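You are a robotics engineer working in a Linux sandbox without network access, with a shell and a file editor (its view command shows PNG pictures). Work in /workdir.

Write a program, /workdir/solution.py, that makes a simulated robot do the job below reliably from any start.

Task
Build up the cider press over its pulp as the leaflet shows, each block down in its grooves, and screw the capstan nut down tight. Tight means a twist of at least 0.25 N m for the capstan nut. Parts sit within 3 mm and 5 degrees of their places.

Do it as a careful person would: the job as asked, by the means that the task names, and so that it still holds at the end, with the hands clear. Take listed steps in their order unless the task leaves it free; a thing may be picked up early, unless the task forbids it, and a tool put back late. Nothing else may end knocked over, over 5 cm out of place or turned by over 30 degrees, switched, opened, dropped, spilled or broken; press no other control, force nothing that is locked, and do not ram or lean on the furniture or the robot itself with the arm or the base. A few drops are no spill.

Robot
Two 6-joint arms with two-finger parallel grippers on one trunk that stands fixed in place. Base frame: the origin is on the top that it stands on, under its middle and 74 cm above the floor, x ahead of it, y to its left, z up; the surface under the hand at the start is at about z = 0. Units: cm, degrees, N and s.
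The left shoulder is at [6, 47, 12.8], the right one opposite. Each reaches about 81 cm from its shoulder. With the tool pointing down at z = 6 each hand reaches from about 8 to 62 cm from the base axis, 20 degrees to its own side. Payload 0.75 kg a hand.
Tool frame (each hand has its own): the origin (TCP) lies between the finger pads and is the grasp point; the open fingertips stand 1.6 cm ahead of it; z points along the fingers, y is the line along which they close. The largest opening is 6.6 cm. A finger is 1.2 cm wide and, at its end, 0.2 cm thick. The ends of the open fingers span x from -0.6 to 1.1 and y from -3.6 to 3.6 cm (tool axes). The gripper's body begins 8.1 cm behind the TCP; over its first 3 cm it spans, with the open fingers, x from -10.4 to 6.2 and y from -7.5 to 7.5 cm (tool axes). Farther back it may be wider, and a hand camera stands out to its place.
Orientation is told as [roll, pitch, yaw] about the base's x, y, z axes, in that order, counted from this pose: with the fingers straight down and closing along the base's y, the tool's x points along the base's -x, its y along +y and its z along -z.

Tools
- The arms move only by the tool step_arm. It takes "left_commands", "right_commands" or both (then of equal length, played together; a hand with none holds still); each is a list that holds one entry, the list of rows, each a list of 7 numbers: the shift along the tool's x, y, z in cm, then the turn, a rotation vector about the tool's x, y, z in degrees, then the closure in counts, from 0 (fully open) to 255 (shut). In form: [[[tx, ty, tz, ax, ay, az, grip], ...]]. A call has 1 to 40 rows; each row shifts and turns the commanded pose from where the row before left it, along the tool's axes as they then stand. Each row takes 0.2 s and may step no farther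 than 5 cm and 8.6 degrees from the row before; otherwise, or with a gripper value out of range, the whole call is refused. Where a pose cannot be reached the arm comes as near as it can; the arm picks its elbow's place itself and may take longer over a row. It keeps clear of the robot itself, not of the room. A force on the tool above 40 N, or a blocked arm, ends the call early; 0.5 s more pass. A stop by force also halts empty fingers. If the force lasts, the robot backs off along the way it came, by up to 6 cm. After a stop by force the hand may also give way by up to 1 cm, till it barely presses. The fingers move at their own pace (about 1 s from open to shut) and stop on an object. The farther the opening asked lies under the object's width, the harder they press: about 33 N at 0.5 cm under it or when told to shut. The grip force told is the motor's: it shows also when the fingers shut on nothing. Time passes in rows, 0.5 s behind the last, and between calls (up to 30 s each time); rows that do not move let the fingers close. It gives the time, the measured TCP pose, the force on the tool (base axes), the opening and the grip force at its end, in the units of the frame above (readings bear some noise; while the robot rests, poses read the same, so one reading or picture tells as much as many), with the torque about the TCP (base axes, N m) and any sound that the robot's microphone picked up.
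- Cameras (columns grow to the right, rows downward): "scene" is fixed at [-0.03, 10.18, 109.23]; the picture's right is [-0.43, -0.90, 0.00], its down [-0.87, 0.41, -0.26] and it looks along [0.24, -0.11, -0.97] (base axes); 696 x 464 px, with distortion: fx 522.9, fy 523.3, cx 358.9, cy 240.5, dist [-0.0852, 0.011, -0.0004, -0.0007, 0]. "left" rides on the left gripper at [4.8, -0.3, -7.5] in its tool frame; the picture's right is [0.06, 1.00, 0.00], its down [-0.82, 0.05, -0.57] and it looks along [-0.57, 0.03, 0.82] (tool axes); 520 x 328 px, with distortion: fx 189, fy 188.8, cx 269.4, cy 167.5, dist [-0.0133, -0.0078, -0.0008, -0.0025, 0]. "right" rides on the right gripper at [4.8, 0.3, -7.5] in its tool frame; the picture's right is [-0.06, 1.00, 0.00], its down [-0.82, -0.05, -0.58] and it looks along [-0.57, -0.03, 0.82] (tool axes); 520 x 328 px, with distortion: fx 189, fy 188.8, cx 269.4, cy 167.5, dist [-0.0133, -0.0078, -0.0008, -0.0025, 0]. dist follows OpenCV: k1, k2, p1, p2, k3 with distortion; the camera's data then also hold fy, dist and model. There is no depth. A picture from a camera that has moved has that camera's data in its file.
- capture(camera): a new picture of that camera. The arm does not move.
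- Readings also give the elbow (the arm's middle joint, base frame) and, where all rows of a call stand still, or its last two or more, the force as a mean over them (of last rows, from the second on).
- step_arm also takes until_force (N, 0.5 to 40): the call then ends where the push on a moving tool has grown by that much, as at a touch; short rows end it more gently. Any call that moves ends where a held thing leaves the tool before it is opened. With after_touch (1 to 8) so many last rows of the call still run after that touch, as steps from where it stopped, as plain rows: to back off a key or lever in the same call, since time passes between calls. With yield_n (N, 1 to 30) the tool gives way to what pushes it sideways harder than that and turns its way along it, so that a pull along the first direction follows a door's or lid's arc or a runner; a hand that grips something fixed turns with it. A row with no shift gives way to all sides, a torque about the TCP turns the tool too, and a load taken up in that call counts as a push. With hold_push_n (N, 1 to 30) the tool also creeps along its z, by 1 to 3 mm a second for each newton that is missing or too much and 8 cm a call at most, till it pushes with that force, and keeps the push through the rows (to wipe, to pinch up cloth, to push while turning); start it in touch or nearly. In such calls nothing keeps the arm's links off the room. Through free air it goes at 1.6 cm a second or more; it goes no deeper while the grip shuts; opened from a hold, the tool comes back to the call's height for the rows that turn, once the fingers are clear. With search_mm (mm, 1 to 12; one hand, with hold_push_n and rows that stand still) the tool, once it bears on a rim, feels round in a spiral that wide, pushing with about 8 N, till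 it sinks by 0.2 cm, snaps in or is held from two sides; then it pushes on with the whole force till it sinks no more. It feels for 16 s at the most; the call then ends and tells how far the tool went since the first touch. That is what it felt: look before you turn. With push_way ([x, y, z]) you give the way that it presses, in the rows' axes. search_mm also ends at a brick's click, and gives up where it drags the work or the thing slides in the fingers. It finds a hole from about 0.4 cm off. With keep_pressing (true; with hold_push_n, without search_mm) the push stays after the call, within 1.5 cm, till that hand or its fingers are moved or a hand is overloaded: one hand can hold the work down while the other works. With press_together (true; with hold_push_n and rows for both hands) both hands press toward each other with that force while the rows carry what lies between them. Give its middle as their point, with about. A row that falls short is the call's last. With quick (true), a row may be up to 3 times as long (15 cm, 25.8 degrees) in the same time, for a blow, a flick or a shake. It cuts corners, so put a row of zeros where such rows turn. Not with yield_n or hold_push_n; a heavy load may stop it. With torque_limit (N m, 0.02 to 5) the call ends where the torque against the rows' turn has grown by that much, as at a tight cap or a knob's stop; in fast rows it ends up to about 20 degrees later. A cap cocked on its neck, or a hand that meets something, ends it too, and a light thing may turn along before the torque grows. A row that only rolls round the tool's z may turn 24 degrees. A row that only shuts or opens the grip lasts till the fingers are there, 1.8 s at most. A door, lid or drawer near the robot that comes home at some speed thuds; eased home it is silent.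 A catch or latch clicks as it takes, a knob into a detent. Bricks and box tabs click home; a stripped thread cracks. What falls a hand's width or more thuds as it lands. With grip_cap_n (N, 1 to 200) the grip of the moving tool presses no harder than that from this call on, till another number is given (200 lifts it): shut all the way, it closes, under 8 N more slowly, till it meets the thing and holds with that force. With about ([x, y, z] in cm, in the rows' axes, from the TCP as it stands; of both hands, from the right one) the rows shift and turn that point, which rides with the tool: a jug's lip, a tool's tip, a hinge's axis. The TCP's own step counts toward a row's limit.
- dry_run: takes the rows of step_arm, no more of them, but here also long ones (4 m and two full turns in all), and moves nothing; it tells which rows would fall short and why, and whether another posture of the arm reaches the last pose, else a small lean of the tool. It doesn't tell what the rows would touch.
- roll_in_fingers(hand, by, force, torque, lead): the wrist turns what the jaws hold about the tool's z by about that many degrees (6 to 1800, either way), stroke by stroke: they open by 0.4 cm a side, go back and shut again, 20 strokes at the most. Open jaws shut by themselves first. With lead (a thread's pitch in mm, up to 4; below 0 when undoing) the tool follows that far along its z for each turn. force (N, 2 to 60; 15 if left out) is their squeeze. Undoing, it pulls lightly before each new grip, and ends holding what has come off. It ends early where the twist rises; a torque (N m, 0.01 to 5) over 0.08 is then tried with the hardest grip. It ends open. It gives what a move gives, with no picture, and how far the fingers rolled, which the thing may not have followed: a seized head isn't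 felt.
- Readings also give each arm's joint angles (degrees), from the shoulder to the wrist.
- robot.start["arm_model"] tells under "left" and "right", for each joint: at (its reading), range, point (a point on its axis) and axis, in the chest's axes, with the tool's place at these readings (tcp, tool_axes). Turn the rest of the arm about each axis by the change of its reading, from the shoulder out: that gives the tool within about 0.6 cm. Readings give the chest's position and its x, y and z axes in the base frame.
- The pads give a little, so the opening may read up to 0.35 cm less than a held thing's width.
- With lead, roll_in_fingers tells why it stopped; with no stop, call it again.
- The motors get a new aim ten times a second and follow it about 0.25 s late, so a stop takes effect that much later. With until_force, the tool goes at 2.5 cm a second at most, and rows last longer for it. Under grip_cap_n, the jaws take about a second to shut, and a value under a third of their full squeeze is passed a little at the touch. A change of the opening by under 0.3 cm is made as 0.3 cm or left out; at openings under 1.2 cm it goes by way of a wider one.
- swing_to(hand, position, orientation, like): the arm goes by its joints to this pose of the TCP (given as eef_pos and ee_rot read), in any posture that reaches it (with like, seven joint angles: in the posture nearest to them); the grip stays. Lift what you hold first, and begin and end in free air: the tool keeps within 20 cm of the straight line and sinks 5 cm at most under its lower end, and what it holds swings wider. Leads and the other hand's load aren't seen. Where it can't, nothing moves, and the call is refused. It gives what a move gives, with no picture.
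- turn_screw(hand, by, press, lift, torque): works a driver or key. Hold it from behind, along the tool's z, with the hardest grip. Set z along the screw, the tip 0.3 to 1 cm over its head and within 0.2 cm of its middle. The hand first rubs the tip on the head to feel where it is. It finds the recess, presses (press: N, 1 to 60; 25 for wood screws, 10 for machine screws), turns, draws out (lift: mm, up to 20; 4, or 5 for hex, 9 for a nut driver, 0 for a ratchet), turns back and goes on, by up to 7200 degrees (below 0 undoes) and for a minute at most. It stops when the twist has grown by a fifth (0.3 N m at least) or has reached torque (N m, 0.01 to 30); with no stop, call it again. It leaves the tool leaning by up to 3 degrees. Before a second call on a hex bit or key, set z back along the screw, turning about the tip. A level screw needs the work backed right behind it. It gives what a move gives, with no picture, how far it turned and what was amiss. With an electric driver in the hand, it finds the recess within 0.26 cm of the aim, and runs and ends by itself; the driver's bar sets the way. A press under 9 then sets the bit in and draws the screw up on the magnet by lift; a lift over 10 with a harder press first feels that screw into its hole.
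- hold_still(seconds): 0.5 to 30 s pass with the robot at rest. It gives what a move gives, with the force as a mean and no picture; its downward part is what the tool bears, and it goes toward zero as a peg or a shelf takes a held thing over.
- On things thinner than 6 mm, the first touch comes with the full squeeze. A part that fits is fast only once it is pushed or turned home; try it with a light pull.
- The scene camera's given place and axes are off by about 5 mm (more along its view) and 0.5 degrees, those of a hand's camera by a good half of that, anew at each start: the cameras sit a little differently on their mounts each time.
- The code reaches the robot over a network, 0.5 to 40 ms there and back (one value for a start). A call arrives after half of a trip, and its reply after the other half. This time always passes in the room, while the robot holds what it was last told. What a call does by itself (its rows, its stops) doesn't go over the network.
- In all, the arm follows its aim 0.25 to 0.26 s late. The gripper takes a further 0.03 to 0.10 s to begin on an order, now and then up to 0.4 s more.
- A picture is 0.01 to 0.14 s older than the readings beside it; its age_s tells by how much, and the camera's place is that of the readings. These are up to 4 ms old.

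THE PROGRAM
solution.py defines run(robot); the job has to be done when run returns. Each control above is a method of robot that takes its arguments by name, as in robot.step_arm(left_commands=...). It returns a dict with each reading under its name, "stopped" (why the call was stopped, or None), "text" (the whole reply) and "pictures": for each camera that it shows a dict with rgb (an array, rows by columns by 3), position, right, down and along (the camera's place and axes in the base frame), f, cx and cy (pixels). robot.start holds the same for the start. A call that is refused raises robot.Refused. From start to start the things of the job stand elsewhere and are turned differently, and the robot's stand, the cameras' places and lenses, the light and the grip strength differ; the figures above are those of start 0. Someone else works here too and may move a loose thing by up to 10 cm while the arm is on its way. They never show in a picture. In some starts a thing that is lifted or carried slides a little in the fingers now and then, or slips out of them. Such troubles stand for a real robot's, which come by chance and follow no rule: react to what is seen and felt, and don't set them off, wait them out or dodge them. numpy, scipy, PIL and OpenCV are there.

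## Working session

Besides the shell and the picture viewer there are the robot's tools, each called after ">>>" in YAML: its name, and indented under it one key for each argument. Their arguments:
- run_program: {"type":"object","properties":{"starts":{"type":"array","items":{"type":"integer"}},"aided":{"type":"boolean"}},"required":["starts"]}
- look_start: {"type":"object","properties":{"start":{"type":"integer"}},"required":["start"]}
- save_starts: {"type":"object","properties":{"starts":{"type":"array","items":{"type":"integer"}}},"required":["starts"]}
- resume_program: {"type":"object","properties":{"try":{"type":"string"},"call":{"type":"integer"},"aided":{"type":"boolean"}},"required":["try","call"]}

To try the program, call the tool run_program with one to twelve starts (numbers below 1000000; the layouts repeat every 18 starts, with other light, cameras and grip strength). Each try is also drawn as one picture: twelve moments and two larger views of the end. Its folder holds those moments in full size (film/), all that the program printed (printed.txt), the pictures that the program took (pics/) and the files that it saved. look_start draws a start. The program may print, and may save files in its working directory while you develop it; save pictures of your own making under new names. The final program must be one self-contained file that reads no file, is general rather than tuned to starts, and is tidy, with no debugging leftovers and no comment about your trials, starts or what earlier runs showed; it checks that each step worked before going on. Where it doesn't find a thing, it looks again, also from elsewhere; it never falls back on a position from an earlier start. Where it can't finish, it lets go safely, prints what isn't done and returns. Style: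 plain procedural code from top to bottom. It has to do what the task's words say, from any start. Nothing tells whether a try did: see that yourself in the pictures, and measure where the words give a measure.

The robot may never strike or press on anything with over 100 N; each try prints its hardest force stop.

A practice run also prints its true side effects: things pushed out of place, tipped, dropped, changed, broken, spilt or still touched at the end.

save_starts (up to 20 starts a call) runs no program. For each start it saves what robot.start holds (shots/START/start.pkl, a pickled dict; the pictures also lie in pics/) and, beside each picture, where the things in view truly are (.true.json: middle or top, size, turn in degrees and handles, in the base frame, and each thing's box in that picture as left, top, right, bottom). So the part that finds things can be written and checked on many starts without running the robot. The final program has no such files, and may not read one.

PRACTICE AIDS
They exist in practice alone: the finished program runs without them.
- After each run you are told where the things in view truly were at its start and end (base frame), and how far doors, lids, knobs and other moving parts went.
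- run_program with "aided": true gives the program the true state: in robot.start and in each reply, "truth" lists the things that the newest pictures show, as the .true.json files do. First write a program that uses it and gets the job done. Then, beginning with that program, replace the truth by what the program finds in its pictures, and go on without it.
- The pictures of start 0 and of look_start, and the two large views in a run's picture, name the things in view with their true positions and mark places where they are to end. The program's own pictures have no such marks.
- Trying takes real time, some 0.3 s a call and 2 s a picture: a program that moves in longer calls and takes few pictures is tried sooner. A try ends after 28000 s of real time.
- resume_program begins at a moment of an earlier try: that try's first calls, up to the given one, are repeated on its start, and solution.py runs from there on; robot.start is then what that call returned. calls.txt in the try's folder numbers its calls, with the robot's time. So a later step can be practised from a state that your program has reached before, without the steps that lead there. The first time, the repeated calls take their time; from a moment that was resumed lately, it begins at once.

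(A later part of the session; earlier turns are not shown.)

```bash
cd /workdir/dev; wc -l geo.py kin.py parts.py see.py plan.py act.py job.py harness.py; cat geo.py kin.py parts.py
```

```text
  329 geo.py
   57 kin.py
   54 parts.py
  178 see.py
  209 plan.py
  576 act.py
  331 job.py
   41 harness.py
 1775 total
import cv2
import numpy as np
from scipy.optimize import least_squares
from scipy.sparse.csgraph import dijkstra
from scipy.spatial import ConvexHull
from scipy.spatial.transform import Rotation

# ---------------------------------------------------------------- poses (4 x 4, cm and degrees)

UP = np.array([0.0, 0.0, 1.0])
STILL = np.eye(4)


def unit(v):
    return v / (np.linalg.norm(v, axis=-1, keepdims=True) + 1e-12)


def pose(at=(0, 0, 0), turn=(0, 0, 0)):
    """The pose at a point, turned by a rotation vector in degrees."""
    T = np.eye(4)
    T[:3, :3] = cv2.Rodrigues(np.radians(np.asarray(turn, float)))[0]
    T[:3, 3] = at
    return T


def shift(x=0.0, y=0.0, z=0.0):
    return pose((x, y, z))


def spin(x=0.0, y=0.0, z=0.0):
    return pose(turn=(x, y, z))


def inv(T):
    out = np.eye(4)
    out[:3, :3] = T[:3, :3].T
    out[:3, 3] = -T[:3, :3].T @ T[:3, 3]
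    return out


def apply(T, points):
    return np.asarray(points) @ T[:3, :3].T + T[:3, 3]


def six(T):
    """A pose as its shift and its rotation vector."""
    return np.r_[T[:3, 3], Rotation.from_matrix(T[:3, :3]).as_rotvec(degrees=True)]


def gap(A, B):
    """Distance and angle between two poses."""
    d = six(inv(A) @ B)
    return np.linalg.norm(d[:3]), np.linalg.norm(d[3:])


def angle(a, b):
    return np.degrees(np.arccos(np.clip(unit(np.asarray(a, float)) @ unit(np.asarray(b, float)), -1, 1)))


def wrap(a, period=360.0):
    return (a + period / 2) % period - period / 2


def heading(v):
    return np.degrees(np.arctan2(v[1], v[0]))


# ---------------------------------------------------------------- shapes, as unions of convex solids


def box(x0, x1, y0, y1, z0, z1):
    return np.array([[x, y, z] for x in (x0, x1) for y in (y0, y1) for z in (z0, z1)], float)


def prism(outline, z0, z1):
    return np.array([[x, y, z] for x, y in outline for z in (z0, z1)], float)


def arc(radius, start=0.0, end=360.0, step=15.0):
    a = np.radians(np.linspace(start, end, int(np.ceil(abs(end - start) / step)) + 1))
    return radius * np.c_[np.cos(a), np.sin(a)]


def disc(radius, z0, z1, x=0.0, step=15.0):
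    return prism(arc(radius, step=step)[:-1] + (x, 0), z0, z1)


def depth_in(shape, points):
    """How far points lie outside a shape; below 0 inside."""
    d = points @ shape['planes'][:, :3].T + shape['planes'][:, 3]
    return np.maximum.reduceat(d, shape['first'], axis=1).min(axis=1)


def make_shape(solids, bore=None, spacing=0.2, unseen=0):
    """Planes and edge samples of a union of convex solids.

    bore is (radius, heights of its rims) of a hole along z; the last `unseen` solids give no edges.
    """
    planes, first, samples = [], [], []
    for k, corners in enumerate(solids):
        hull = ConvexHull(corners)
        first.append(len(planes))
        planes += list(np.unique(hull.equations.round(6) + 0.0, axis=0))
        if k >= len(solids) - unseen:
            continue
        for i, near in enumerate(hull.neighbors):
            for corner, j in enumerate(near):
                n1, n2 = hull.equations[i, :3], hull.equations[j, :3]
                if j > i and n1 @ n2 < 0.99999:
                    a, b = corners[np.delete(hull.simplices[i], corner)]
                    count = max(1, round(np.linalg.norm(b - a) / spacing))
                    samples += [np.r_[a + (b - a) * (s + 0.5) / count, unit(b - a), n1, n2] for s in range(count)]
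    corners = np.vstack(solids)
    shape = {'planes': np.array(planes), 'first': np.array(first), 'solids': solids, 'corners': corners,
             'low': corners.min(axis=0), 'high': corners.max(axis=0)}
    shape['middle'] = (shape['low'] + shape['high']) / 2
    if not samples:
        return shape
    inside = np.random.default_rng(0).uniform(shape['low'], shape['high'], (600, 3))
    shape['core'] = inside[(depth_in(shape, inside) < -0.2) & (np.hypot(*inside[:, :2].T) > bool(bore))][:40]
    samples = np.array(samples)
    across = np.cross(samples[:, 3:6], samples[:, 6:9])
    filled = sum(depth_in(shape, samples[:, :3] + 0.06 * (np.cos(a) * samples[:, 6:9] + np.sin(a) * across)) < 0
                 for a in np.radians(np.arange(22.5, 360, 45)))
    smooth = np.sum(samples[:, 6:9] * samples[:, 9:12], axis=1) > 0.9
    samples = samples[np.where(smooth, filled < 6, (filled != 4) & (filled < 8))]
    if bore:
        samples = samples[np.hypot(samples[:, 0], samples[:, 1]) > bore[0]]
        ring = np.array([[x, y, z, -y / bore[0], x / bore[0], 0, 0, 0, 1, 1, 0, 0]
                         for x, y in arc(bore[0], step=12)[:-1] for z in bore[1]])
        samples = np.vstack([samples, ring[depth_in(shape, ring[:, :3]) < 0.01]])
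    shape.update(points=samples[:, :3], along=samples[:, 3:6], face1=samples[:, 6:9], face2=samples[:, 9:12])
    shape['smooth'] = np.sum(shape['face1'] * shape['face2'], axis=1) > 0.9
    return shape


def hidden_by(shape, eye, points, margin=-0.02):
    """Which points the shape, grown by the margin, hides from the eye (all in the shape's frame)."""
    planes = shape['planes']
    at_eye = planes[:, :3] @ eye + planes[:, 3] - margin
    rate = (points - eye) @ planes[:, :3].T
    rate[np.abs(rate) < 1e-9] = 1e-9
    t = -at_eye / rate
    enter = np.maximum.reduceat(np.where(rate < 0, t, 0.0), shape['first'], axis=1)
    leave = np.minimum.reduceat(np.where(rate > 0, t, 1.0), shape['first'], axis=1)
    return (np.maximum(enter, 0) < np.minimum(leave, 1)).any(axis=1)


# ---------------------------------------------------------------- pictures

PAD = 60                    # pixels round the edge maps


def make_view(picture):
    """A picture with its lens and the camera's pose as it is read."""
    T = np.eye(4)
    T[:3, :3] = Rotation.from_matrix(np.c_[picture['right'], picture['down'], picture['along']]).as_matrix()
    T[:3, 3] = picture['position']
    rgb = np.asarray(picture['rgb'], np.float32)
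    tone = cv2.GaussianBlur(np.sqrt(rgb + 12.0) * 16.0, (0, 0), 0.6)
    return {'rgb': rgb, 'tone': tone, 'read': T, 'pose': T, 'dist': np.asarray(picture.get('dist', np.zeros(5)), float),
            'f': np.array([picture['f'], picture.get('fy', picture['f'])]),
            'c': np.array([picture['cx'], picture['cy']])}


def project(view, points):
    """Pixels of points in the camera's frame."""
    z = np.maximum(points[..., 2], 0.5)
    x, y = np.clip(points[..., 0] / z, -2, 2), np.clip(points[..., 1] / z, -2, 2)
    k1, k2, p1, p2, k3 = view['dist']
    r2 = np.minimum(x * x + y * y, 3.3)
    bend = 1 + r2 * (k1 + r2 * (k2 + r2 * k3))
    u = x * bend + 2 * p1 * x * y + p2 * (r2 + 2 * x * x)
    v = y * bend + p1 * (r2 + 2 * y * y) + 2 * p2 * x * y
    return np.stack([u, v], axis=-1) * view['f'] + view['c']


def in_picture(view, pixels, border=2):
    h, w = view['rgb'].shape[:2]
    return (pixels >= border).all(axis=-1) & (pixels[..., 0] < w - 1 - border) & (pixels[..., 1] < h - 1 - border)


def read_at(image, pixels):
    flat = pixels.reshape(-1, pixels.shape[-2], 2).astype(np.float32)
    values = cv2.remap(image, flat, None, cv2.INTER_LINEAR, borderMode=cv2.BORDER_REPLICATE)
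    return values.reshape(pixels.shape[:-1] + image.shape[2:])


def seen_edges(view, shape, T, screens=()):
    """The edge samples of a shape at T (camera's frame) that show: points, pixels and normals in the picture.

    screens lists (shape, pose, margin) of what may stand in front.
    """
    eye = inv(T)[:3, 3]
    sight = eye - shape['points']
    front1, front2 = np.sum(shape['face1'] * sight, axis=1) > 0, np.sum(shape['face2'] * sight, axis=1) > 0
    keep = np.where(shape['smooth'], front1 != front2, front1 | front2)
    points, along = shape['points'][keep], shape['along'][keep]
    placed = apply(T, points)
    keep = in_picture(view, project(view, placed)) & (placed[:, 2] > 1)
    points, along = points[keep], along[keep]
    keep = ~hidden_by(shape, eye, points)
    for other, S, margin in screens:
        keep &= ~hidden_by(other, inv(S)[:3, 3], apply(inv(S) @ T, points), margin)
    points, along = points[keep], along[keep]
    pixels = project(view, apply(T, points))
    tangent = unit(project(view, apply(T, points + 0.02 * along)) - pixels)
    return points, pixels, np.c_[-tangent[:, 1], tangent[:, 0]]


def edge_profiles(view, pixels, normals, span):
    """The strength of the picture's edges along each normal, every half pixel."""
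    steps = np.arange(-span - 1, span + 1.01, 0.5)
    line = pixels[:, None] + steps[None, :, None] * normals[:, None]
    side = np.c_[normals[:, 1], -normals[:, 0]][:, None]
    tone = sum(read_at(view['tone'], line + s * side) for s in (-1.5, 0, 1.5)) / 3
    step = tone[:, 2:] - tone[:, :-2]
    grey = step.mean(axis=2, keepdims=True)
    return steps[1:-1], np.sqrt(grey[..., 0] ** 2 + 4 * np.mean((step - grey) ** 2, axis=2))


def edge_peaks(view, pixels, normals, span, count=4):
    """The places of the strongest edges along each normal and how far to trust them."""
    steps, strength = edge_profiles(view, pixels, normals, span)
    left, mid, right = strength[:, :-2], strength[:, 1:-1], strength[:, 2:]
    peak = np.where((mid > left) & (mid >= right), mid, 0)
    place = steps[1:-1] + 0.25 * np.clip((left - right) / np.minimum(left - 2 * mid + right, -1e-6), -1, 1)
    order = np.argsort(-peak, axis=1)[:, :count]
    peak = np.take_along_axis(peak, order, axis=1)
    return np.take_along_axis(place, order, axis=1), peak ** 2 / (peak ** 2 + 36)


def fit(view, shape, T, stiff, screens=(), spans=(8, 5, 3, 2), prior=None):
    """Moves a shape (pose T in the camera's frame) onto the picture's edges, held to the prior by a stiffness.

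    Gives the pose, the share of its edges that was found, their number and the information matrix.
    """
    prior = T if prior is None else prior
    found, info = np.zeros(1), np.zeros((6, 6))
    for span in spans:
        points, pixels, normals = seen_edges(view, shape, T, screens)
        if len(points) < 12:
            return T, 0.0, 0, np.zeros((6, 6))
        places, trust = edge_peaks(view, pixels, normals, span)
        for width in span * np.array([0.6, 0.45, 0.35, 0.3]):
            placed = apply(T, points)
            off = places - np.sum((project(view, placed) - pixels) * normals, axis=1)[:, None]
            weight = trust * np.exp(-0.5 * (off / width) ** 2)
            found = weight.max(axis=1)
            error = np.sum(weight * off, axis=1) / (weight.sum(axis=1) + 1e-9)
            pull = normals * view['f'] / placed[:, 2:]
            pull = np.c_[pull, -np.sum(pull * placed[:, :2], axis=1) / placed[:, 2]] @ T[:3, :3]
            J = np.c_[pull, np.radians(np.cross(points, pull))]
            weighted = J.T * found / (8 * width ** 2)
            info = weighted @ J
            move = np.linalg.solve(info + stiff, weighted @ error - stiff @ six(inv(prior) @ T))
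            T = T @ pose(move[:3], move[3:])
    return T, float(found.mean()), len(found), info


def edge_maps(view):
    """For eight directions of the normal, how much each pixel looks like an edge."""
    if 'maps' not in view:
        dx, dy = (cv2.Sobel(view['tone'], cv2.CV_32F, *order, scale=1 / 8) for order in ((1, 0), (0, 1)))
        strength = []
        for a in np.radians(np.arange(0, 180, 22.5)):
            step = dx * np.float32(np.cos(a)) + dy * np.float32(np.sin(a))
            grey = step.mean(axis=2)
            strength.append(np.sqrt(grey ** 2 + 4 * np.mean((step - grey[..., None]) ** 2, axis=2)))
        clean = [np.maximum(strength[k] - 1.5 * strength[k - 4], 0) ** 2 for k in range(8)]
        view['maps'] = np.array([cv2.copyMakeBorder(cv2.GaussianBlur(m / (m + 16), (0, 0), 1.0), *[PAD] * 4,
                                                    cv2.BORDER_CONSTANT, value=0.1) for m in clean])
    return view['maps']


def maps_for(maps, normals):
    return [maps[k] for k in np.round(np.arctan2(normals[:, 1], normals[:, 0]) * 8 / np.pi).astype(int) % 8]


def slide(maps, corners, rows, columns):
    """The mean of windows cut from padded maps, each map with its own corner."""
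    corners = np.round(corners[:, :2]).astype(int) + PAD
    return sum(m[y:y + rows, x:x + columns] for m, (x, y) in zip(maps, corners)) / len(corners)


def locate(view, shape, T, stiff, screens, reach, moves=(STILL,)):
    """Like fit, but first slides the shape over the picture by up to reach cm, after each of some moves."""
    depth = np.linalg.norm(apply(T, shape['middle']))
    reach = int(min(PAD, reach * view['f'][0] / max(depth, 8)))
    starts = []
    for guess in (T @ move for move in moves):
        points, pixels, normals = (a[::len(a) // 250 + 1] for a in seen_edges(view, shape, guess, screens))
        if len(points) >= 12:
            score = slide(maps_for(edge_maps(view), normals), pixels - reach, 2 * reach + 1, 2 * reach + 1)
            tops = np.argwhere(score == cv2.dilate(score, np.ones((7, 7))))
            away = np.median(apply(guess, points)[:, 2]) / view['f'][0]
            starts += [(score[y, x], shift((x - reach) * away, (y - reach) * away) @ guess) for y, x in tops]
    starts = [T] + [start for _, start in sorted(starts, key=lambda start: -start[0])[:3]]
    fits = [fit(view, shape, start, stiff, screens, prior=T) for start in starts]
    moves = [six(inv(T) @ found[0]) for found in fits]
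    return fits[np.argmax([found[1] - 0.002 * move @ stiff @ move for found, move in zip(fits, moves)])]


def carried_over(T):
    """Turns a small move of a frame into the move that it gives the pose T in it, in T's own axes."""
    A = np.kron(np.eye(2), T[:3, :3].T)
    A[:3, 3:] = T[:3, :3].T @ np.radians(np.cross(np.eye(3), T[:3, 3])).T
    return A


def stiffness(slack, T=STILL):
    """The information on a pose T in a frame that may be off by so much along and about the frame's axes."""
    A = carried_over(T)
    return np.linalg.inv(A @ np.diag(np.square(slack)) @ A.T)


def reconcile(poses, slacks, sightings):
    """The poses of cameras and things that agree best with all sightings (camera, thing, pose, information)."""
    best = list(poses)
    for _ in range(3):
        H = np.diag(1 / np.concatenate(slacks) ** 2)
        pull = H @ np.concatenate([six(inv(now) @ T) for now, T in zip(best, poses)])
        for camera, thing, T, info in sightings:
            now = inv(best[camera]) @ best[thing]
            J = np.zeros((6, len(pull)))
            J[:, 6 * thing:6 * thing + 6], J[:, 6 * camera:6 * camera + 6] = np.eye(6), -carried_over(now)
            H, pull = H + J.T @ info @ J, pull + J.T @ info @ six(inv(now) @ T)
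        best = [T @ pose(move[:3], move[3:]) for T, move in zip(best, np.linalg.solve(H, pull).reshape(-1, 6))]
    return best
from geo import *

# ---------------------------------------------------------------- the arms' kinematics

HANDS = ('left', 'right')
TOOL_DOWN = np.diag([-1.0, 1.0, -1.0, 1.0])


def read_tool(reply, hand):
    T = np.eye(4)
    T[:3, :3] = Rotation.from_euler('xyz', reply[hand + '_ee_rot'], degrees=True).as_matrix()
    T = T @ TOOL_DOWN
    T[:3, 3] = reply[hand + '_eef_pos']
    return T


def read_links(start, hand):
    """The shoulder's place and the lengths of upper arm, forearm and hand."""
    model = start['arm_model'][hand]
    shoulder, elbow, wrist = (np.array(model['point'][i]) for i in (1, 3, 5))
    chest = np.array(start['chest position']) + shoulder @ np.array(start['chest axes'])
    return {'shoulder': chest, 'upper': np.linalg.norm(elbow - shoulder), 'fore': np.linalg.norm(wrist - elbow),
            'hand': np.linalg.norm(model['tcp'] - wrist)}


def forearm_frame(arm, q):
    """At the wrist, with z along the forearm and y along the elbow's axis."""
    turned = pose(arm['shoulder'], (0, 0, q[0]))
    return turned @ spin(y=q[1]) @ shift(z=arm['upper']) @ spin(y=q[2]) @ shift(z=arm['fore'])


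def tool_at(arm, q):
    return forearm_frame(arm, q) @ spin(z=q[3]) @ spin(y=q[4]) @ spin(z=q[5]) @ shift(z=arm['hand'])


def joints_for(arm, T):
    """Waist, shoulder, elbow, forearm roll, wrist bend and tool roll for a tool pose, the elbow up."""
    d = T[:3, 3] - arm['hand'] * T[:3, 2] - arm['shoulder']
    a, b, span = arm['upper'], arm['fore'], np.linalg.norm(d)
    bend = np.arccos(np.clip((span ** 2 - a * a - b * b) / (2 * a * b), -1, 1))
    rise = np.arctan2(np.hypot(d[0], d[1]), d[2]) - np.arctan2(b * np.sin(bend), a + b * np.cos(bend))
    q = np.r_[heading(d), np.degrees([rise, bend]), 0, 0, 0]
    R = forearm_frame(arm, q)[:3, :3].T @ T[:3, :3]
    q[3:] = np.degrees([np.arctan2(R[1, 2], R[0, 2]), np.arccos(np.clip(R[2, 2], -1, 1)), np.arctan2(R[2, 1], -R[2, 0])])
    return q


def rows_between(poses, grip):
    steps = [six(inv(A) @ B) for A, B in zip(poses, poses[1:])]
    return [[*map(float, step), int(grip)] for step in steps]


def straight(A, B, pace=3.0, turn=7.0):
    """Poses from A (left out) to B along a straight line."""
    d = six(inv(A) @ B)
    count = int(max(1, np.ceil(np.linalg.norm(d[:3]) / pace), np.ceil(np.linalg.norm(d[3:]) / turn)))
    return [A @ pose(d[:3] * k / count, d[3:] * k / count) for k in range(1, count + 1)]
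from geo import *

# ---------------------------------------------------------------- the parts of the kit (cm)

BOARD_TOP = 1.1
RIM = 13.7                  # the staves' tops over the board; the press's frame lies there, on the spindle
PULP, SPINDLE_TOP, SPINDLE = -1.2, 7.9, 0.68
PLATE_FLOOR, PLATE_TOP, KNOB_X, KNOB_TOP = 1.3, 1.8, 5.6, 3.5
GROOVE = 3.3                # from the spindle to the middle of a block
NOTCH_FLOOR = 2.0
SHEET = spin(y=-62) @ shift(x=14.9)     # the middle of the leaflet, seen from the middle of its foot


def plate_strip(x0, y0, y1, radius=7.05):
    """The outline of a half plate beyond x0, between y0 and y1."""
    y0, y1 = np.clip([y0, y1], -np.sqrt(radius ** 2 - x0 ** 2), np.sqrt(radius ** 2 - x0 ** 2))
    return np.vstack([arc(radius, *np.degrees(np.arcsin([y0 / radius, y1 / radius])), 4), [[x0, y0], [x0, y1]]])


def notched_block(half, teeth):
    return [box(-half, half, -1, 1, 0, NOTCH_FLOOR)] + [box(a, b, -1, 1, NOTCH_FLOOR, 2.6) for a, b in teeth]


SHAPES = {
    'half plate': make_shape([prism(plate_strip(0.25, -8, 8), 0, PLATE_FLOOR), disc(0.7, PLATE_TOP, KNOB_TOP, KNOB_X)]
                             + [prism(plate_strip(*strip), PLATE_FLOOR, PLATE_TOP)
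                                for strip in ((0.25, -8, -4.4), (0.95, -2.2, 2.2), (0.25, 4.4, 8))],
                             bore=(0.92, [PLATE_FLOOR]), spacing=0.25),
    'long block': make_shape(notched_block(5.2, [(-5.2, -4.4), (-2.2, 2.2), (4.4, 5.2)])),
    'dark block': make_shape(notched_block(4.8, [(-4.8, -1.5), (1.5, 4.8)])),
    'thrust bar': make_shape([box(-4.6, 4.6, -1.4, 1.4, 0, 1.2)], bore=(0.77, [0, 1.2])),
    'collar': make_shape([disc(1.6, 0, 0.6, step=7.5)], bore=(0.72, [0, 0.6])),
    'nut': make_shape([disc(1.55, 0, 2.4), box(-2.9, 2.9, -0.47, 0.47, 0.65, 2.39),
                       box(-0.47, 0.47, -2.9, 2.9, 0.65, 2.39)], bore=(0.75, [0, 2.4]), spacing=0.15),
    'press': make_shape([apply(spin(z=15 * k), box(7.28, 8.02, -0.84, 0.84, -8, 0)) for k in range(24)]
                        + [np.vstack([disc(SPINDLE, PULP, SPINDLE_TOP - 0.3), disc(0.45, PULP, SPINDLE_TOP)]),
                           box(-0.15, 0.15, 5.87, 7.28, PULP, 0), box(-0.15, 0.15, -7.28, -5.87, PULP, 0),
                           disc(8.22, -2.42, -1.2, step=6), disc(9.8, -11, -9.9, step=6), disc(7.33, -8, PULP, step=7.5)],
                        spacing=0.3, unseen=1),
    'board': make_shape([box(-15, 15, -40, 40, -BOARD_TOP, 0)], spacing=0.7),
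    'leaflet': make_shape([apply(SHEET, box(-14.9, 14.9, -21, 21, -0.1, 0))], spacing=1),
}
PRESS_HULL = make_shape([disc(8.3, -11, 0), disc(10, -RIM, -9.8), box(-12.5, -9, -1.5, 1.5, -RIM, -9.8),
                         disc(SPINDLE, 0, SPINDLE_TOP, step=30)], unseen=4)
LEAFLET = make_shape([np.vstack([box(0, 19.3, -21, 21, 0, 0.1), box(13.9, 19.3, -21, 21, 26.4, 26.5)])], unseen=1)
MAST = make_shape([disc(4.8, 0, 5, step=45), disc(2.6, 5, 70, step=45)], unseen=2)
ARM_BASE = make_shape([disc(10.5, 0, 2.5, step=45), disc(6.5, 2.5, 10, step=45)], unseen=2)
COUNT = {'half plate': 2, 'long block': 2, 'dark block': 2, 'thrust bar': 1, 'collar': 1, 'nut': 1}
LEVEL = {'half plate': -1.12}
LEVEL['long block'] = LEVEL['half plate'] + PLATE_FLOOR
LEVEL['dark block'] = LEVEL['long block'] + NOTCH_FLOOR
LEVEL['thrust bar'] = LEVEL['dark block'] + NOTCH_FLOOR
LEVEL['collar'] = LEVEL['thrust bar'] + 1.2
LEVEL['nut'] = LEVEL['collar'] + 0.6
```

```bash
cd /workdir/dev; cat see.py
```

```text
from parts import *

# ---------------------------------------------------------------- finding things in a picture

# a part's lightness, warmth and greenness beside the board's, and how much they vary
HUES = {'half plate': ((0.05, 0.62, 0.01), (0.35, 0.16, 0.05)), 'long block': ((-0.35, 0.9, 0.0), (0.4, 0.18, 0.05)),
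        'dark block': ((-1.25, 0.85, -0.09), (0.65, 0.25, 0.06)), 'thrust bar': ((-0.85, 1.35, -0.6), (0.6, 0.4, 0.22)),
        'collar': ((-0.7, 1.3, 0.24), (0.55, 0.4, 0.1)), 'nut': ((-1.55, 0.05, -0.06), (0.65, 0.2, 0.07)),
        'leaflet': ((0.45, 0.13, -0.04), (0.25, 0.12, 0.06))}
BLOCKS = ('long block', 'dark block')
SYMMETRY = {'half plate': 360, 'collar': 1, 'nut': 90}
FOUND = 0.28                # the least score of a part that counts as found


def hues(view):
    """Each pixel's lightness, warmth and greenness, on a log scale."""
    if 'hues' not in view:
        r, g, b = np.log(cv2.GaussianBlur(view['rgb'], (0, 0), 0.8) + 8).transpose(2, 0, 1)
        view['hues'] = np.dstack([(r + g + b) / 3, r - b, g - (r + b) / 2])
    return view['hues']


def likeness(values, kind, tint):
    usual, spread = HUES[kind]
    return np.float32(1 / (1 + np.sum(((values - tint - usual) / spread) ** 2, axis=-1) / 6) ** 2)


def in_sight(view, points, screens=()):
    """The pixels of points in the base frame, and which of them are in the picture and behind no screen."""
    seen = apply(inv(view['pose']), points)
    pixels = project(view, seen)
    clear = in_picture(view, pixels) & (seen[..., 2] > 3)
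    for shape, S, margin in screens:
        clear[clear] = ~hidden_by(shape, inv(S)[:3, 3], apply(inv(S), seen[clear]), margin)
    return pixels, clear


def board_tint(view, board, otherwise=None):
    """The board's hue in a picture, by which the light and the camera's colour cast are told."""
    pixels, clear = in_sight(view, apply(board, [(x, y, 0) for x in range(-13, 14) for y in range(-38, 39) if np.hypot(x, y) > 11]))
    values = read_at(hues(view), pixels[None])[0]
    values = values[clear & (values[:, 0] > 4.1) & (values[:, 1] < 0.35)]
    return np.median(values, axis=0) if len(values) > 100 else otherwise


def find_panel(view, alike, frame, half, xs, ys, turns):
    """The pose on the table at which a rectangle, in a frame that rides with it, stands out most in a map."""
    ring = np.array([(a, b) for a in np.linspace(-1, 1, 9) for b in np.linspace(-1, 1, 9) if 1 in (abs(a), abs(b))])
    marks = apply(frame, np.c_[np.vstack([ring * (np.array(half) - 1.3), ring * (np.array(half) + 1.3)]), np.zeros(64)])
    places, choices = np.array([(x, y, 0) for x in xs for y in ys]), []
    for turn in turns:
        pixels, clear = in_sight(view, apply(spin(z=turn), marks) + places[:, None])
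        score = np.where(clear, read_at(alike, pixels), 0.5) @ np.repeat([1, -1], 32)
        choices.append((score.max(), pose(places[score.argmax()], (0, 0, turn))))
    return max(choices, key=lambda choice: choice[0])[1]


def find_stand(view):
    """The poses of the board, the press and the leaflet in the scene's picture, or None where one does not show."""
    light, warm = hues(view)[..., 0], hues(view)[..., 1]
    board = find_panel(view, (1 - warm) * (light > 4), shift(z=BOARD_TOP), (15, 40), np.arange(18, 56, 1.5),
                       np.arange(-30, 30, 1.5), range(-45, 46, 3)) @ shift(z=BOARD_TOP)
    flat = locate(view, SHAPES['board'], inv(view['pose']) @ board, stiffness([1.5, 1.5, 0.7, 0.5, 0.5, 2]), [], 2.5)
    tub = locate(view, SHAPES['press'], flat[0] @ shift(z=RIM), stiffness([3, 3, 0.2, 0.5, 0.5, 0.3]), [], 8)
    sightings = [(0, 1, flat[0], flat[3]), (0, 2, tub[0], tub[3]), (1, 2, shift(z=RIM), stiffness([3, 3] + [0.01] * 4))]
    standing = (9, 9, 0.01, 0.01, 0.01, 9)
    view['pose'], board, press = reconcile([view['pose'], board, board @ shift(z=RIM)], [[0.6] * 6, standing, standing], sightings)
    tint = board_tint(view, board)
    if tint is None or min(flat[1], tub[1]) < 0.4:
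        return None
    leaflet = find_panel(view, likeness(hues(view), 'leaflet', tint), SHEET, (14.9, 21), range(35, 75), range(-40, 40), range(-32, 33, 4))
    sheet = locate(view, SHAPES['leaflet'], inv(view['pose']) @ leaflet, stiffness([1, 1, 0.1, 0.2, 0.2, 2]), [], 1.5)
    return (board, press, view['pose'] @ sheet[0]) if sheet[1] > 0.25 else None


def ground_at(board, points):
    return BOARD_TOP * (np.abs(apply(inv(board), points)[..., :2]) < (15, 40)).all(axis=-1)


def lying(kind, roll):
    """A part rolled about its length, with its middle over the origin and its foot on the ground."""
    R = spin(x=roll) @ shift(*-SHAPES[kind]['middle'])
    return shift(z=-apply(R, SHAPES[kind]['corners'])[:, 2].min()) @ R


def from_above(view, centre, half, height, cell, screens):
    """A picture redrawn on a level plane: the plane's points, their hues and edge maps, and which of them show."""
    xs, ys = (c + np.arange(-h, h, cell) for c, h in zip(centre, half))
    points = np.dstack([*np.meshgrid(xs, ys), np.full((len(ys), len(xs)), height)])
    pixels = in_sight(view, points)[0]
    clear = cv2.resize(np.float32(in_sight(view, points[1::4, 1::4], screens)[1]), (len(xs), len(ys))) > 0.6
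    maps = edge_maps({'tone': read_at(view['tone'], pixels)})
    maps[:, PAD:-PAD, PAD:-PAD][:, ~clear] = 0.15
    return {'points': points, 'cell': cell, 'hues': read_at(hues(view), pixels), 'maps': maps, 'clear': clear}


def top_of(kind, roll):
    """The height of the main face that a lying part turns upward."""
    return PLATE_TOP if kind == 'half plate' else apply(lying(kind, roll), SHAPES[kind]['corners'])[:, 2].max()


def match_top(plane, kind, roll, tint):
    """For each point of a plane: how well the outline and hue of a part's top match there, and at which heading."""
    shape, size = SHAPES[kind], plane['clear'].shape
    alike = np.pad(np.where(plane['clear'], likeness(plane['hues'], kind, tint), np.float32(0.25)), PAD)
    T, best, turns = lying(kind, roll), np.zeros(size), np.zeros(size)
    level = (np.abs(apply(T, shape['points'])[:, 2] - top_of(kind, roll) + 0.2) < 0.45) & (np.abs(shape['along'] @ T[2, :3]) < 0.1)
    outline = np.random.default_rng(0).permutation(np.flatnonzero(level))[:80]
    for turn in np.arange(0, 360 if roll else SYMMETRY.get(kind, 180), 6):
        T = spin(z=turn) @ lying(kind, roll)
        maps = maps_for(plane['maps'], np.cross(shape['along'][outline] @ T[:3, :3].T, UP))
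        score = slide(maps, apply(T, shape['points'][outline]) / plane['cell'], *size)
        score *= np.sqrt(slide([alike] * 40, apply(T, shape['core']) / plane['cell'], *size))
        turns[score > best], best = turn, np.maximum(score, best)
    return best, turns


def support(view, shape, T, screens):
    """How a picture bears out a shape's edges, each stretch of the picture counted once.

    Gives the evidence for the shape, and the share of its edges that shows on its weakest side and slant.
    """
    _, pixels, normals = seen_edges(view, shape, T, screens)
    if len(pixels) < 30:
        return -np.inf, 0.0
    places, trust = edge_peaks(view, pixels, normals, 2)
    found, ways = (trust * np.exp(-0.5 * (places / 0.8) ** 2)).max(axis=1), arc(1, step=22.5).T
    weight = 1 / np.sum(np.exp(-np.sum((pixels[:, None] - pixels) ** 2, axis=2) / 8) * (normals @ normals.T) ** 2, axis=1)
    groups = (pixels - pixels.mean(axis=0)) @ ways > 0, (normals @ ways) ** 2
    return weight @ (found - 0.35), np.sqrt(np.prod([((weight * found) @ group / (weight @ group)).min() for group in groups]))


def rolled_over(kind, T):
    """A part's pose, and its pose the other way up unless that makes no difference."""
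    centre = shift(*SHAPES[kind]['middle'])
    return [T] + [T @ centre @ spin(x=180) @ inv(centre)] * (kind not in ('thrust bar', 'collar'))


def examine(view, kind, guesses, tint, screens):
    """The loose part that best explains the picture near one of the guesses, level or tilted, with a score."""
    shape, choices = SHAPES[kind], []
    most = np.minimum(np.degrees(2 / (shape['high'] - shape['low'])[1::-1]), 20)
    for T in (T for guess in guesses for T in rolled_over(kind, guess)):
        local = inv(pose(apply(T, shape['middle']), (0, 0, heading(T[:3, 0])))) @ T
        tilts = [STILL] + [inv(local) @ spin(*most * way) @ local for way in arc(1, step=90 if kind != 'nut' else 45)[:-1]]
        found = locate(view, shape, inv(view['pose']) @ T, stiffness((0.8, 0.8, 0.5, *0.6 * most, 5), local), screens, 0.8, tilts)
        odds, share = support(view, shape, found[0], screens)
        choices.append((odds - 1.5 * (T[2, 2] < -0.5), view['pose'] @ found[0], share))
    _, T, share = max(choices, key=lambda choice: choice[0])
    pixels, clear = in_sight(view, apply(T, shape['core']), screens)
    alike = np.where(clear, likeness(read_at(hues(view), pixels[None])[0], kind, tint), 0.1)
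    return {'kind': kind, 'pose': T, 'placed': False, 'score': share * np.sqrt(alike.mean())}


def find_parts(view, kinds, board, centre, half, tint, screens):
    """The loose parts of some kinds that a picture may show on a patch of the table."""
    eye, found = view['pose'][:3, 3], []
    cell = np.clip(1.5 * np.linalg.norm(eye - (*centre, 2)) / view['f'][0], 0.16, 0.25)
    planes = [from_above(view, centre, half, height, cell, screens) for height in (2.3, 3.4)]
    around = np.ones((int(6 / cell) | 1,) * 2)
    for kind in kinds:
        matches = []
        for roll in (0, 90)[:1 + (kind in BLOCKS)]:
            top = top_of(kind, roll)
            grounds = ground_at(board, planes[0]['points']) + 0.6 * (top < 1.5)
            high = grounds + top > 2.85
            (score, turns), (score2, turns2) = (match_top(plane, kind, roll, tint) for plane in planes)
            points = np.where(high[..., None], planes[1]['points'], planes[0]['points'])
            feet = eye + (points - eye) * ((grounds + top - eye[2]) / (points[..., 2] - eye[2]))[..., None] - top * UP
            matches.append((np.where(high, score2, score), np.where(high, turns2, turns), feet, roll))
        best = np.max([match[0] for match in matches], axis=0)
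        tops = np.argwhere((best == cv2.dilate(best, around)) & (best > 0.2) & planes[0]['clear'])
        for y, x in sorted(tops, key=lambda top: -best[tuple(top)])[:COUNT[kind] + 2]:
            near = np.linalg.norm(planes[0]['points'] - planes[0]['points'][y, x], axis=2) < 3
            spots = [np.unravel_index(np.argmax(score * near), near.shape) for score, *_ in matches]
            guesses = [pose(feet[at], (0, 0, turns[at])) @ lying(kind, roll) for at, (_, turns, feet, roll) in zip(spots, matches)]
            found.append(examine(view, kind, guesses, tint, screens))
    return found
```

```bash
cd /workdir/dev; cat plan.py
```

```text
from kin import *
from see import *

# ---------------------------------------------------------------- room for the arm

PINCH = shift(0.35, 0, 1.0)     # the middle of the pads, in the tool's frame
FINGER = np.vstack([box(-0.2, 0.95, 0, 0.3, 1.55, 1.6), box(-2.9, 2.9, 0.4, 2.9, -7, -5)])
PALM = [box(-2.4, 2.4, -7.6, 7.6, -10.5, -6.7), box(2.4, 6.3, -2.5, 2.5, -11, -6.8),
        box(-12.7, -2.4, -2.5, 2.5, -13.7, -8.2), box(-3.5, 3.5, -3.5, 3.5, -23, -10.5)]
JOINT_LOW = np.array([-170, -85, 20, -115, 14, -170])
JOINT_HIGH = np.array([170, 76, 158, 115, 122, 170])


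def skin(solids, spacing):
    """Points all over the surface of convex solids."""
    points = []
    for corners in solids:
        points += list(corners)
        for a, b, c in corners[ConvexHull(corners).simplices]:
            n = int(np.ceil(np.linalg.norm([b - a, c - a, c - b], axis=1).max() / spacing))
            points += [a + (b - a) * i / n + (c - a) * j / n for i in range(n + 1) for j in range(n + 1 - i)]
    points = np.array(points)
    return points[np.unique(np.round(points / spacing), axis=0, return_index=True)[1]]


FINGER_SKIN = np.vstack([FINGER, skin([FINGER], 0.7)])
PALM_SKIN = np.vstack(PALM + [skin(PALM, 1.5)])


def finger_pair(points, opening):
    return [(points + (0, opening / 2, 0)) * (1, side, 1) for side in (1, -1)]


def gripper_shape(opening, palm=True):
    solids = finger_pair(FINGER, opening) + PALM * palm
    return make_shape(solids, unseen=len(solids))


def gripper_skin(opening):
    """Points on the gripper, and the room that each should have beyond the fingertips' room."""
    points = np.vstack(finger_pair(FINGER_SKIN, opening) + [PALM_SKIN])
    return points, np.clip(0.1 * (1.6 - points[:, 2]), 0, 0.9)


def room(points, spare, obstacles, most=2.5):
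    """How far the points, each with room to spare, stay from the table and the obstacles (shape, pose)."""
    least = min(most, (points[:, 2] - spare).min())
    for shape, T in obstacles:
        local = (points - T[:3, 3]) @ T[:3, :3]
        near = np.maximum(shape['low'] - local, local - shape['high']).max(axis=1) - spare < least
        if near.any():
            least = min(least, (depth_in(shape, local[near]) - spare[near]).min())
    return least


def true_tool(arm, q):
    """Where the tool truly is at these readings: the joints are off by their offsets, the tool by a drift too."""
    T = tool_at(arm, q + arm['offsets'])
    return shift(*T[:3, 3]) @ arm['drift'] @ shift(*-T[:3, 3]) @ T


def joints(arm, X):
    """The readings at which the tool truly is at X."""
    at = X[:3, 3] - arm['drift'][:3, 3]
    return joints_for(arm, shift(*at) @ inv(arm['drift']) @ shift(*-at) @ X) - arm['offsets']


def leeway(q):
    """Degrees to the nearest end of a joint's range."""
    return np.minimum(q - JOINT_LOW, JOINT_HIGH - q).min()


def arm_room(arm, q, body, obstacles):
    """The room of the forearm and of the points that ride with the tool."""
    forearm = apply(forearm_frame(arm, q + arm['offsets']), np.outer(np.linspace(-30, 0, 9), UP))
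    points = np.vstack([apply(true_tool(arm, q), body[0]), forearm])
    return room(points, np.r_[body[1], np.full(9, 4.5)], obstacles)


def joint_line(arm, corners, pace=3.0, turn=7.0):
    """Joint angles along straight lines through the corners (the first left out), a row apart."""
    path = []
    for a, b in zip(corners, corners[1:]):
        marks = [tool_at(arm, a + (b - a) * s) for s in np.linspace(0, 1, 5)]
        most = max(max(np.array(gap(A, B)) / (pace, turn)) for A, B in zip(marks, marks[1:]))
        count = max(1, int(np.ceil(4 * most)))
        path += [a + (b - a) * k / count for k in range(1, count + 1)]
    return path


def find_way(arm, start, goal, body, obstacles, rng):
    """The corners of a short way through free air between two postures, or None.

    Postures are drawn at random round the straight way, and the shortest chain of them is tried link by link.
    """
    ends = [(tool_at(arm, q), min(arm_room(arm, q, body, obstacles), 1.0) - 0.15) for q in (start, goal)]

    def free(q):
        wanted = min(2.0, *(least + 0.15 * gap(tool_at(arm, q), end)[0] for end, least in ends))
        return arm_room(arm, q, body, obstacles) >= wanted
    for count in (0, 80, 200, 400):
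        bulges = rng.normal([0, -14, 0, 0, 0, 0], [14, 10, 14, 10, 14, 14], (count, 6)) * rng.uniform(0.1, 1.4, (count, 1))
        drawn = start + (goal - start) * rng.uniform(-0.3, 1.3, (count, 1)).clip(0, 1) + bulges
        nodes = np.array([start, goal] + [q for q in drawn if leeway(q) > 0 and free(q)])
        lengths, tried = np.linalg.norm((nodes[:, None] - nodes) * [1, 1, 0.8, 0.3, 0.5, 0.2], axis=2) + 3, set()
        for _ in range(1 + 2 * count):
            onward, way = dijkstra(lengths, indices=1, return_predecessors=True)[1], [0]
            while onward[way[-1]] >= 0:
                way.append(onward[way[-1]])
            for a, b in sorted(set(zip(way, way[1:])) - tried):
                tried.add((a, b))
                if not all(map(free, rng.permutation(joint_line(arm, nodes[[a, b]], 1.5, 7.0)))):
                    lengths[a, b] = lengths[b, a] = 0
                    break
            else:
                if way[-1] == 1:
                    return list(nodes[way])
                break
    return None


# ---------------------------------------------------------------- grasps


def grasp_sites(kind):
    """Frames on a part between two faces that the pads can take: (frame with y across them, width, cost)."""
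    if kind == 'half plate':
        return [(pose((KNOB_X, 0, 2.85), (0, 0, a)), 1.4, 0.0) for a in range(0, 360, 15)]
    if kind == 'collar':
        return [(pose((0, 0, z), (0, 0, a)), 3.2, 3 * (z - 0.2)) for a in range(0, 360, 30) for z in (0.2, 0.85)]
    if kind == 'nut':
        return [(pose((0, 0, z), (0, 0, a)), 5.8, z - 1.6) for a in range(0, 360, 90) for z in (1.6, 2.0)]
    if kind == 'thrust bar':
        sites = [(shift(x, 0, z), 2.8, z - 0.6) for x in (-0.8, 0, 0.8) for z in (0.6, 1.05)]
    else:
        sites = [(shift(x, 0, z), 2.0, 0.5 * (z - 1.4)) for x in (-3.3, -2.2, -1.1, 0, 1.1, 2.2, 3.3) for z in (1.4, 1.8)]
        for x in (-1.3, 0, 1.3) if kind == 'long block' else (-3.6, -2.4, 2.4, 3.6):
            sites.append((shift(x, 0, 2.25), 2.0, 1.0))
            sites += [(pose((x, y, 1.3), (90, 0, 0)), 2.6, 2 * abs(y)) for y in (-0.8, -0.3, 0, 0.3, 0.8)]
    return [(F @ spin(z=a), width, cost + 0.04 * F[0, 3] ** 2) for F, width, cost in sites for a in (0, 180)]


def grasps(kind, T, graze, skews):
    """The ways to take a part that lies at T: the tool's pose in the part's frame, before and after the fingers shut.

    The fingers may graze the part's neighbours by so much, and may come askew and roll the part as they shut.
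    """
    for F, width, cost in grasp_sites(kind):
        for lean, skew in ((lean, skew) for lean in np.arange(-180, 180, 7.5) for skew in skews):
            G, held = (F @ spin(x=a) @ spin(y=lean) @ TOOL_DOWN @ inv(PINCH) for a in (skew, 0))
            upward = (T @ G)[2, :3]
            if upward[2] < -0.6 and abs(upward[1]) < 0.55 and apply(inv(G), SHAPES[kind]['corners'])[:, 2].min() > -5.8:
                for opening, extra in {min(6.6, width + 1.3): 1.5, min(6.6, width + 2.6): 0.0}.items():
                    yield {'site': F, 'tool': G, 'held': held, 'width': width, 'opening': opening, 'graze': graze,
                           'cost': cost + extra + 0.1 * abs(skew) + 3 * (1 + upward[2])}


def backed_off(X, by):
    """A tool pose drawn back, half along the fingers and half upward."""
    return shift(*by * unit(UP - X[:3, 2])) @ X


def poses_cost(arm, poses, opening, obstacles, graze=0.0):
    """How tight some tool poses are for the joints and for the gripper; infinite where one is out of the question."""
    postures = []
    for X in poses:
        postures.append(joints(arm, X))
        if leeway(postures[-1]) < 0 or np.abs(postures[-1] - postures[0]).max() > 70:
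            return np.inf
    body, least = gripper_skin(opening), 1.2
    for q in postures[::-1]:
        least = min(least, arm_room(arm, q, body, obstacles) + graze)
        if least < 0.12:
            return np.inf
    return 0.5 / least + 3 * max(0, 1 - min(map(leeway, postures)) / 18) ** 2


def taking_cost(arm, T, grasp, obstacles):
    X = T @ grasp['tool']
    return poses_cost(arm, [backed_off(X, 7), backed_off(X, 2.5), X], grasp['opening'], obstacles, grasp['graze'])


def best_goal(arm, G, width, goals, obstacles):
    """The cost and the easiest of some goals for a part in whose frame the tool is at G.

    A goal lists poses of the part, from the one over its place down to its place.
    """
    best = (np.inf, None)
    for goal in goals:
        X = goal[-1] @ G
        if X[2, 2] < -0.55 and best[0] > 0.45:
            cost = poses_cost(arm, [P @ G for P in goal[:-1]] + [backed_off(X, 3), X], min(6.6, width + 1.3), obstacles)
            best = (cost, goal) if cost < best[0] else best
    return best


def best_move(arms, T, choices, goals, obstacles):
    """The best hand, grasp and goal to bring a part from T to one of the goals, or None."""
    best, least = None, np.inf
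    for grasp in sorted(choices, key=lambda grasp: grasp['cost']):
        for arm in arms:
            cost = grasp['cost'] + 0.15 * max(0, -T[1, 3] * np.sign(arm['shoulder'][1]))
            if cost + 1.0 < least and any((goal[-1] @ grasp['held'])[2, 2] < -0.55 for goal in goals):
                cost += taking_cost(arm, T, grasp, obstacles)
                if cost + 0.55 < least:
                    more, goal = best_goal(arm, grasp['held'], grasp['width'], goals, obstacles)
                    if cost + more < least:
                        best, least = (arm, grasp, goal), cost + more
    return best
```

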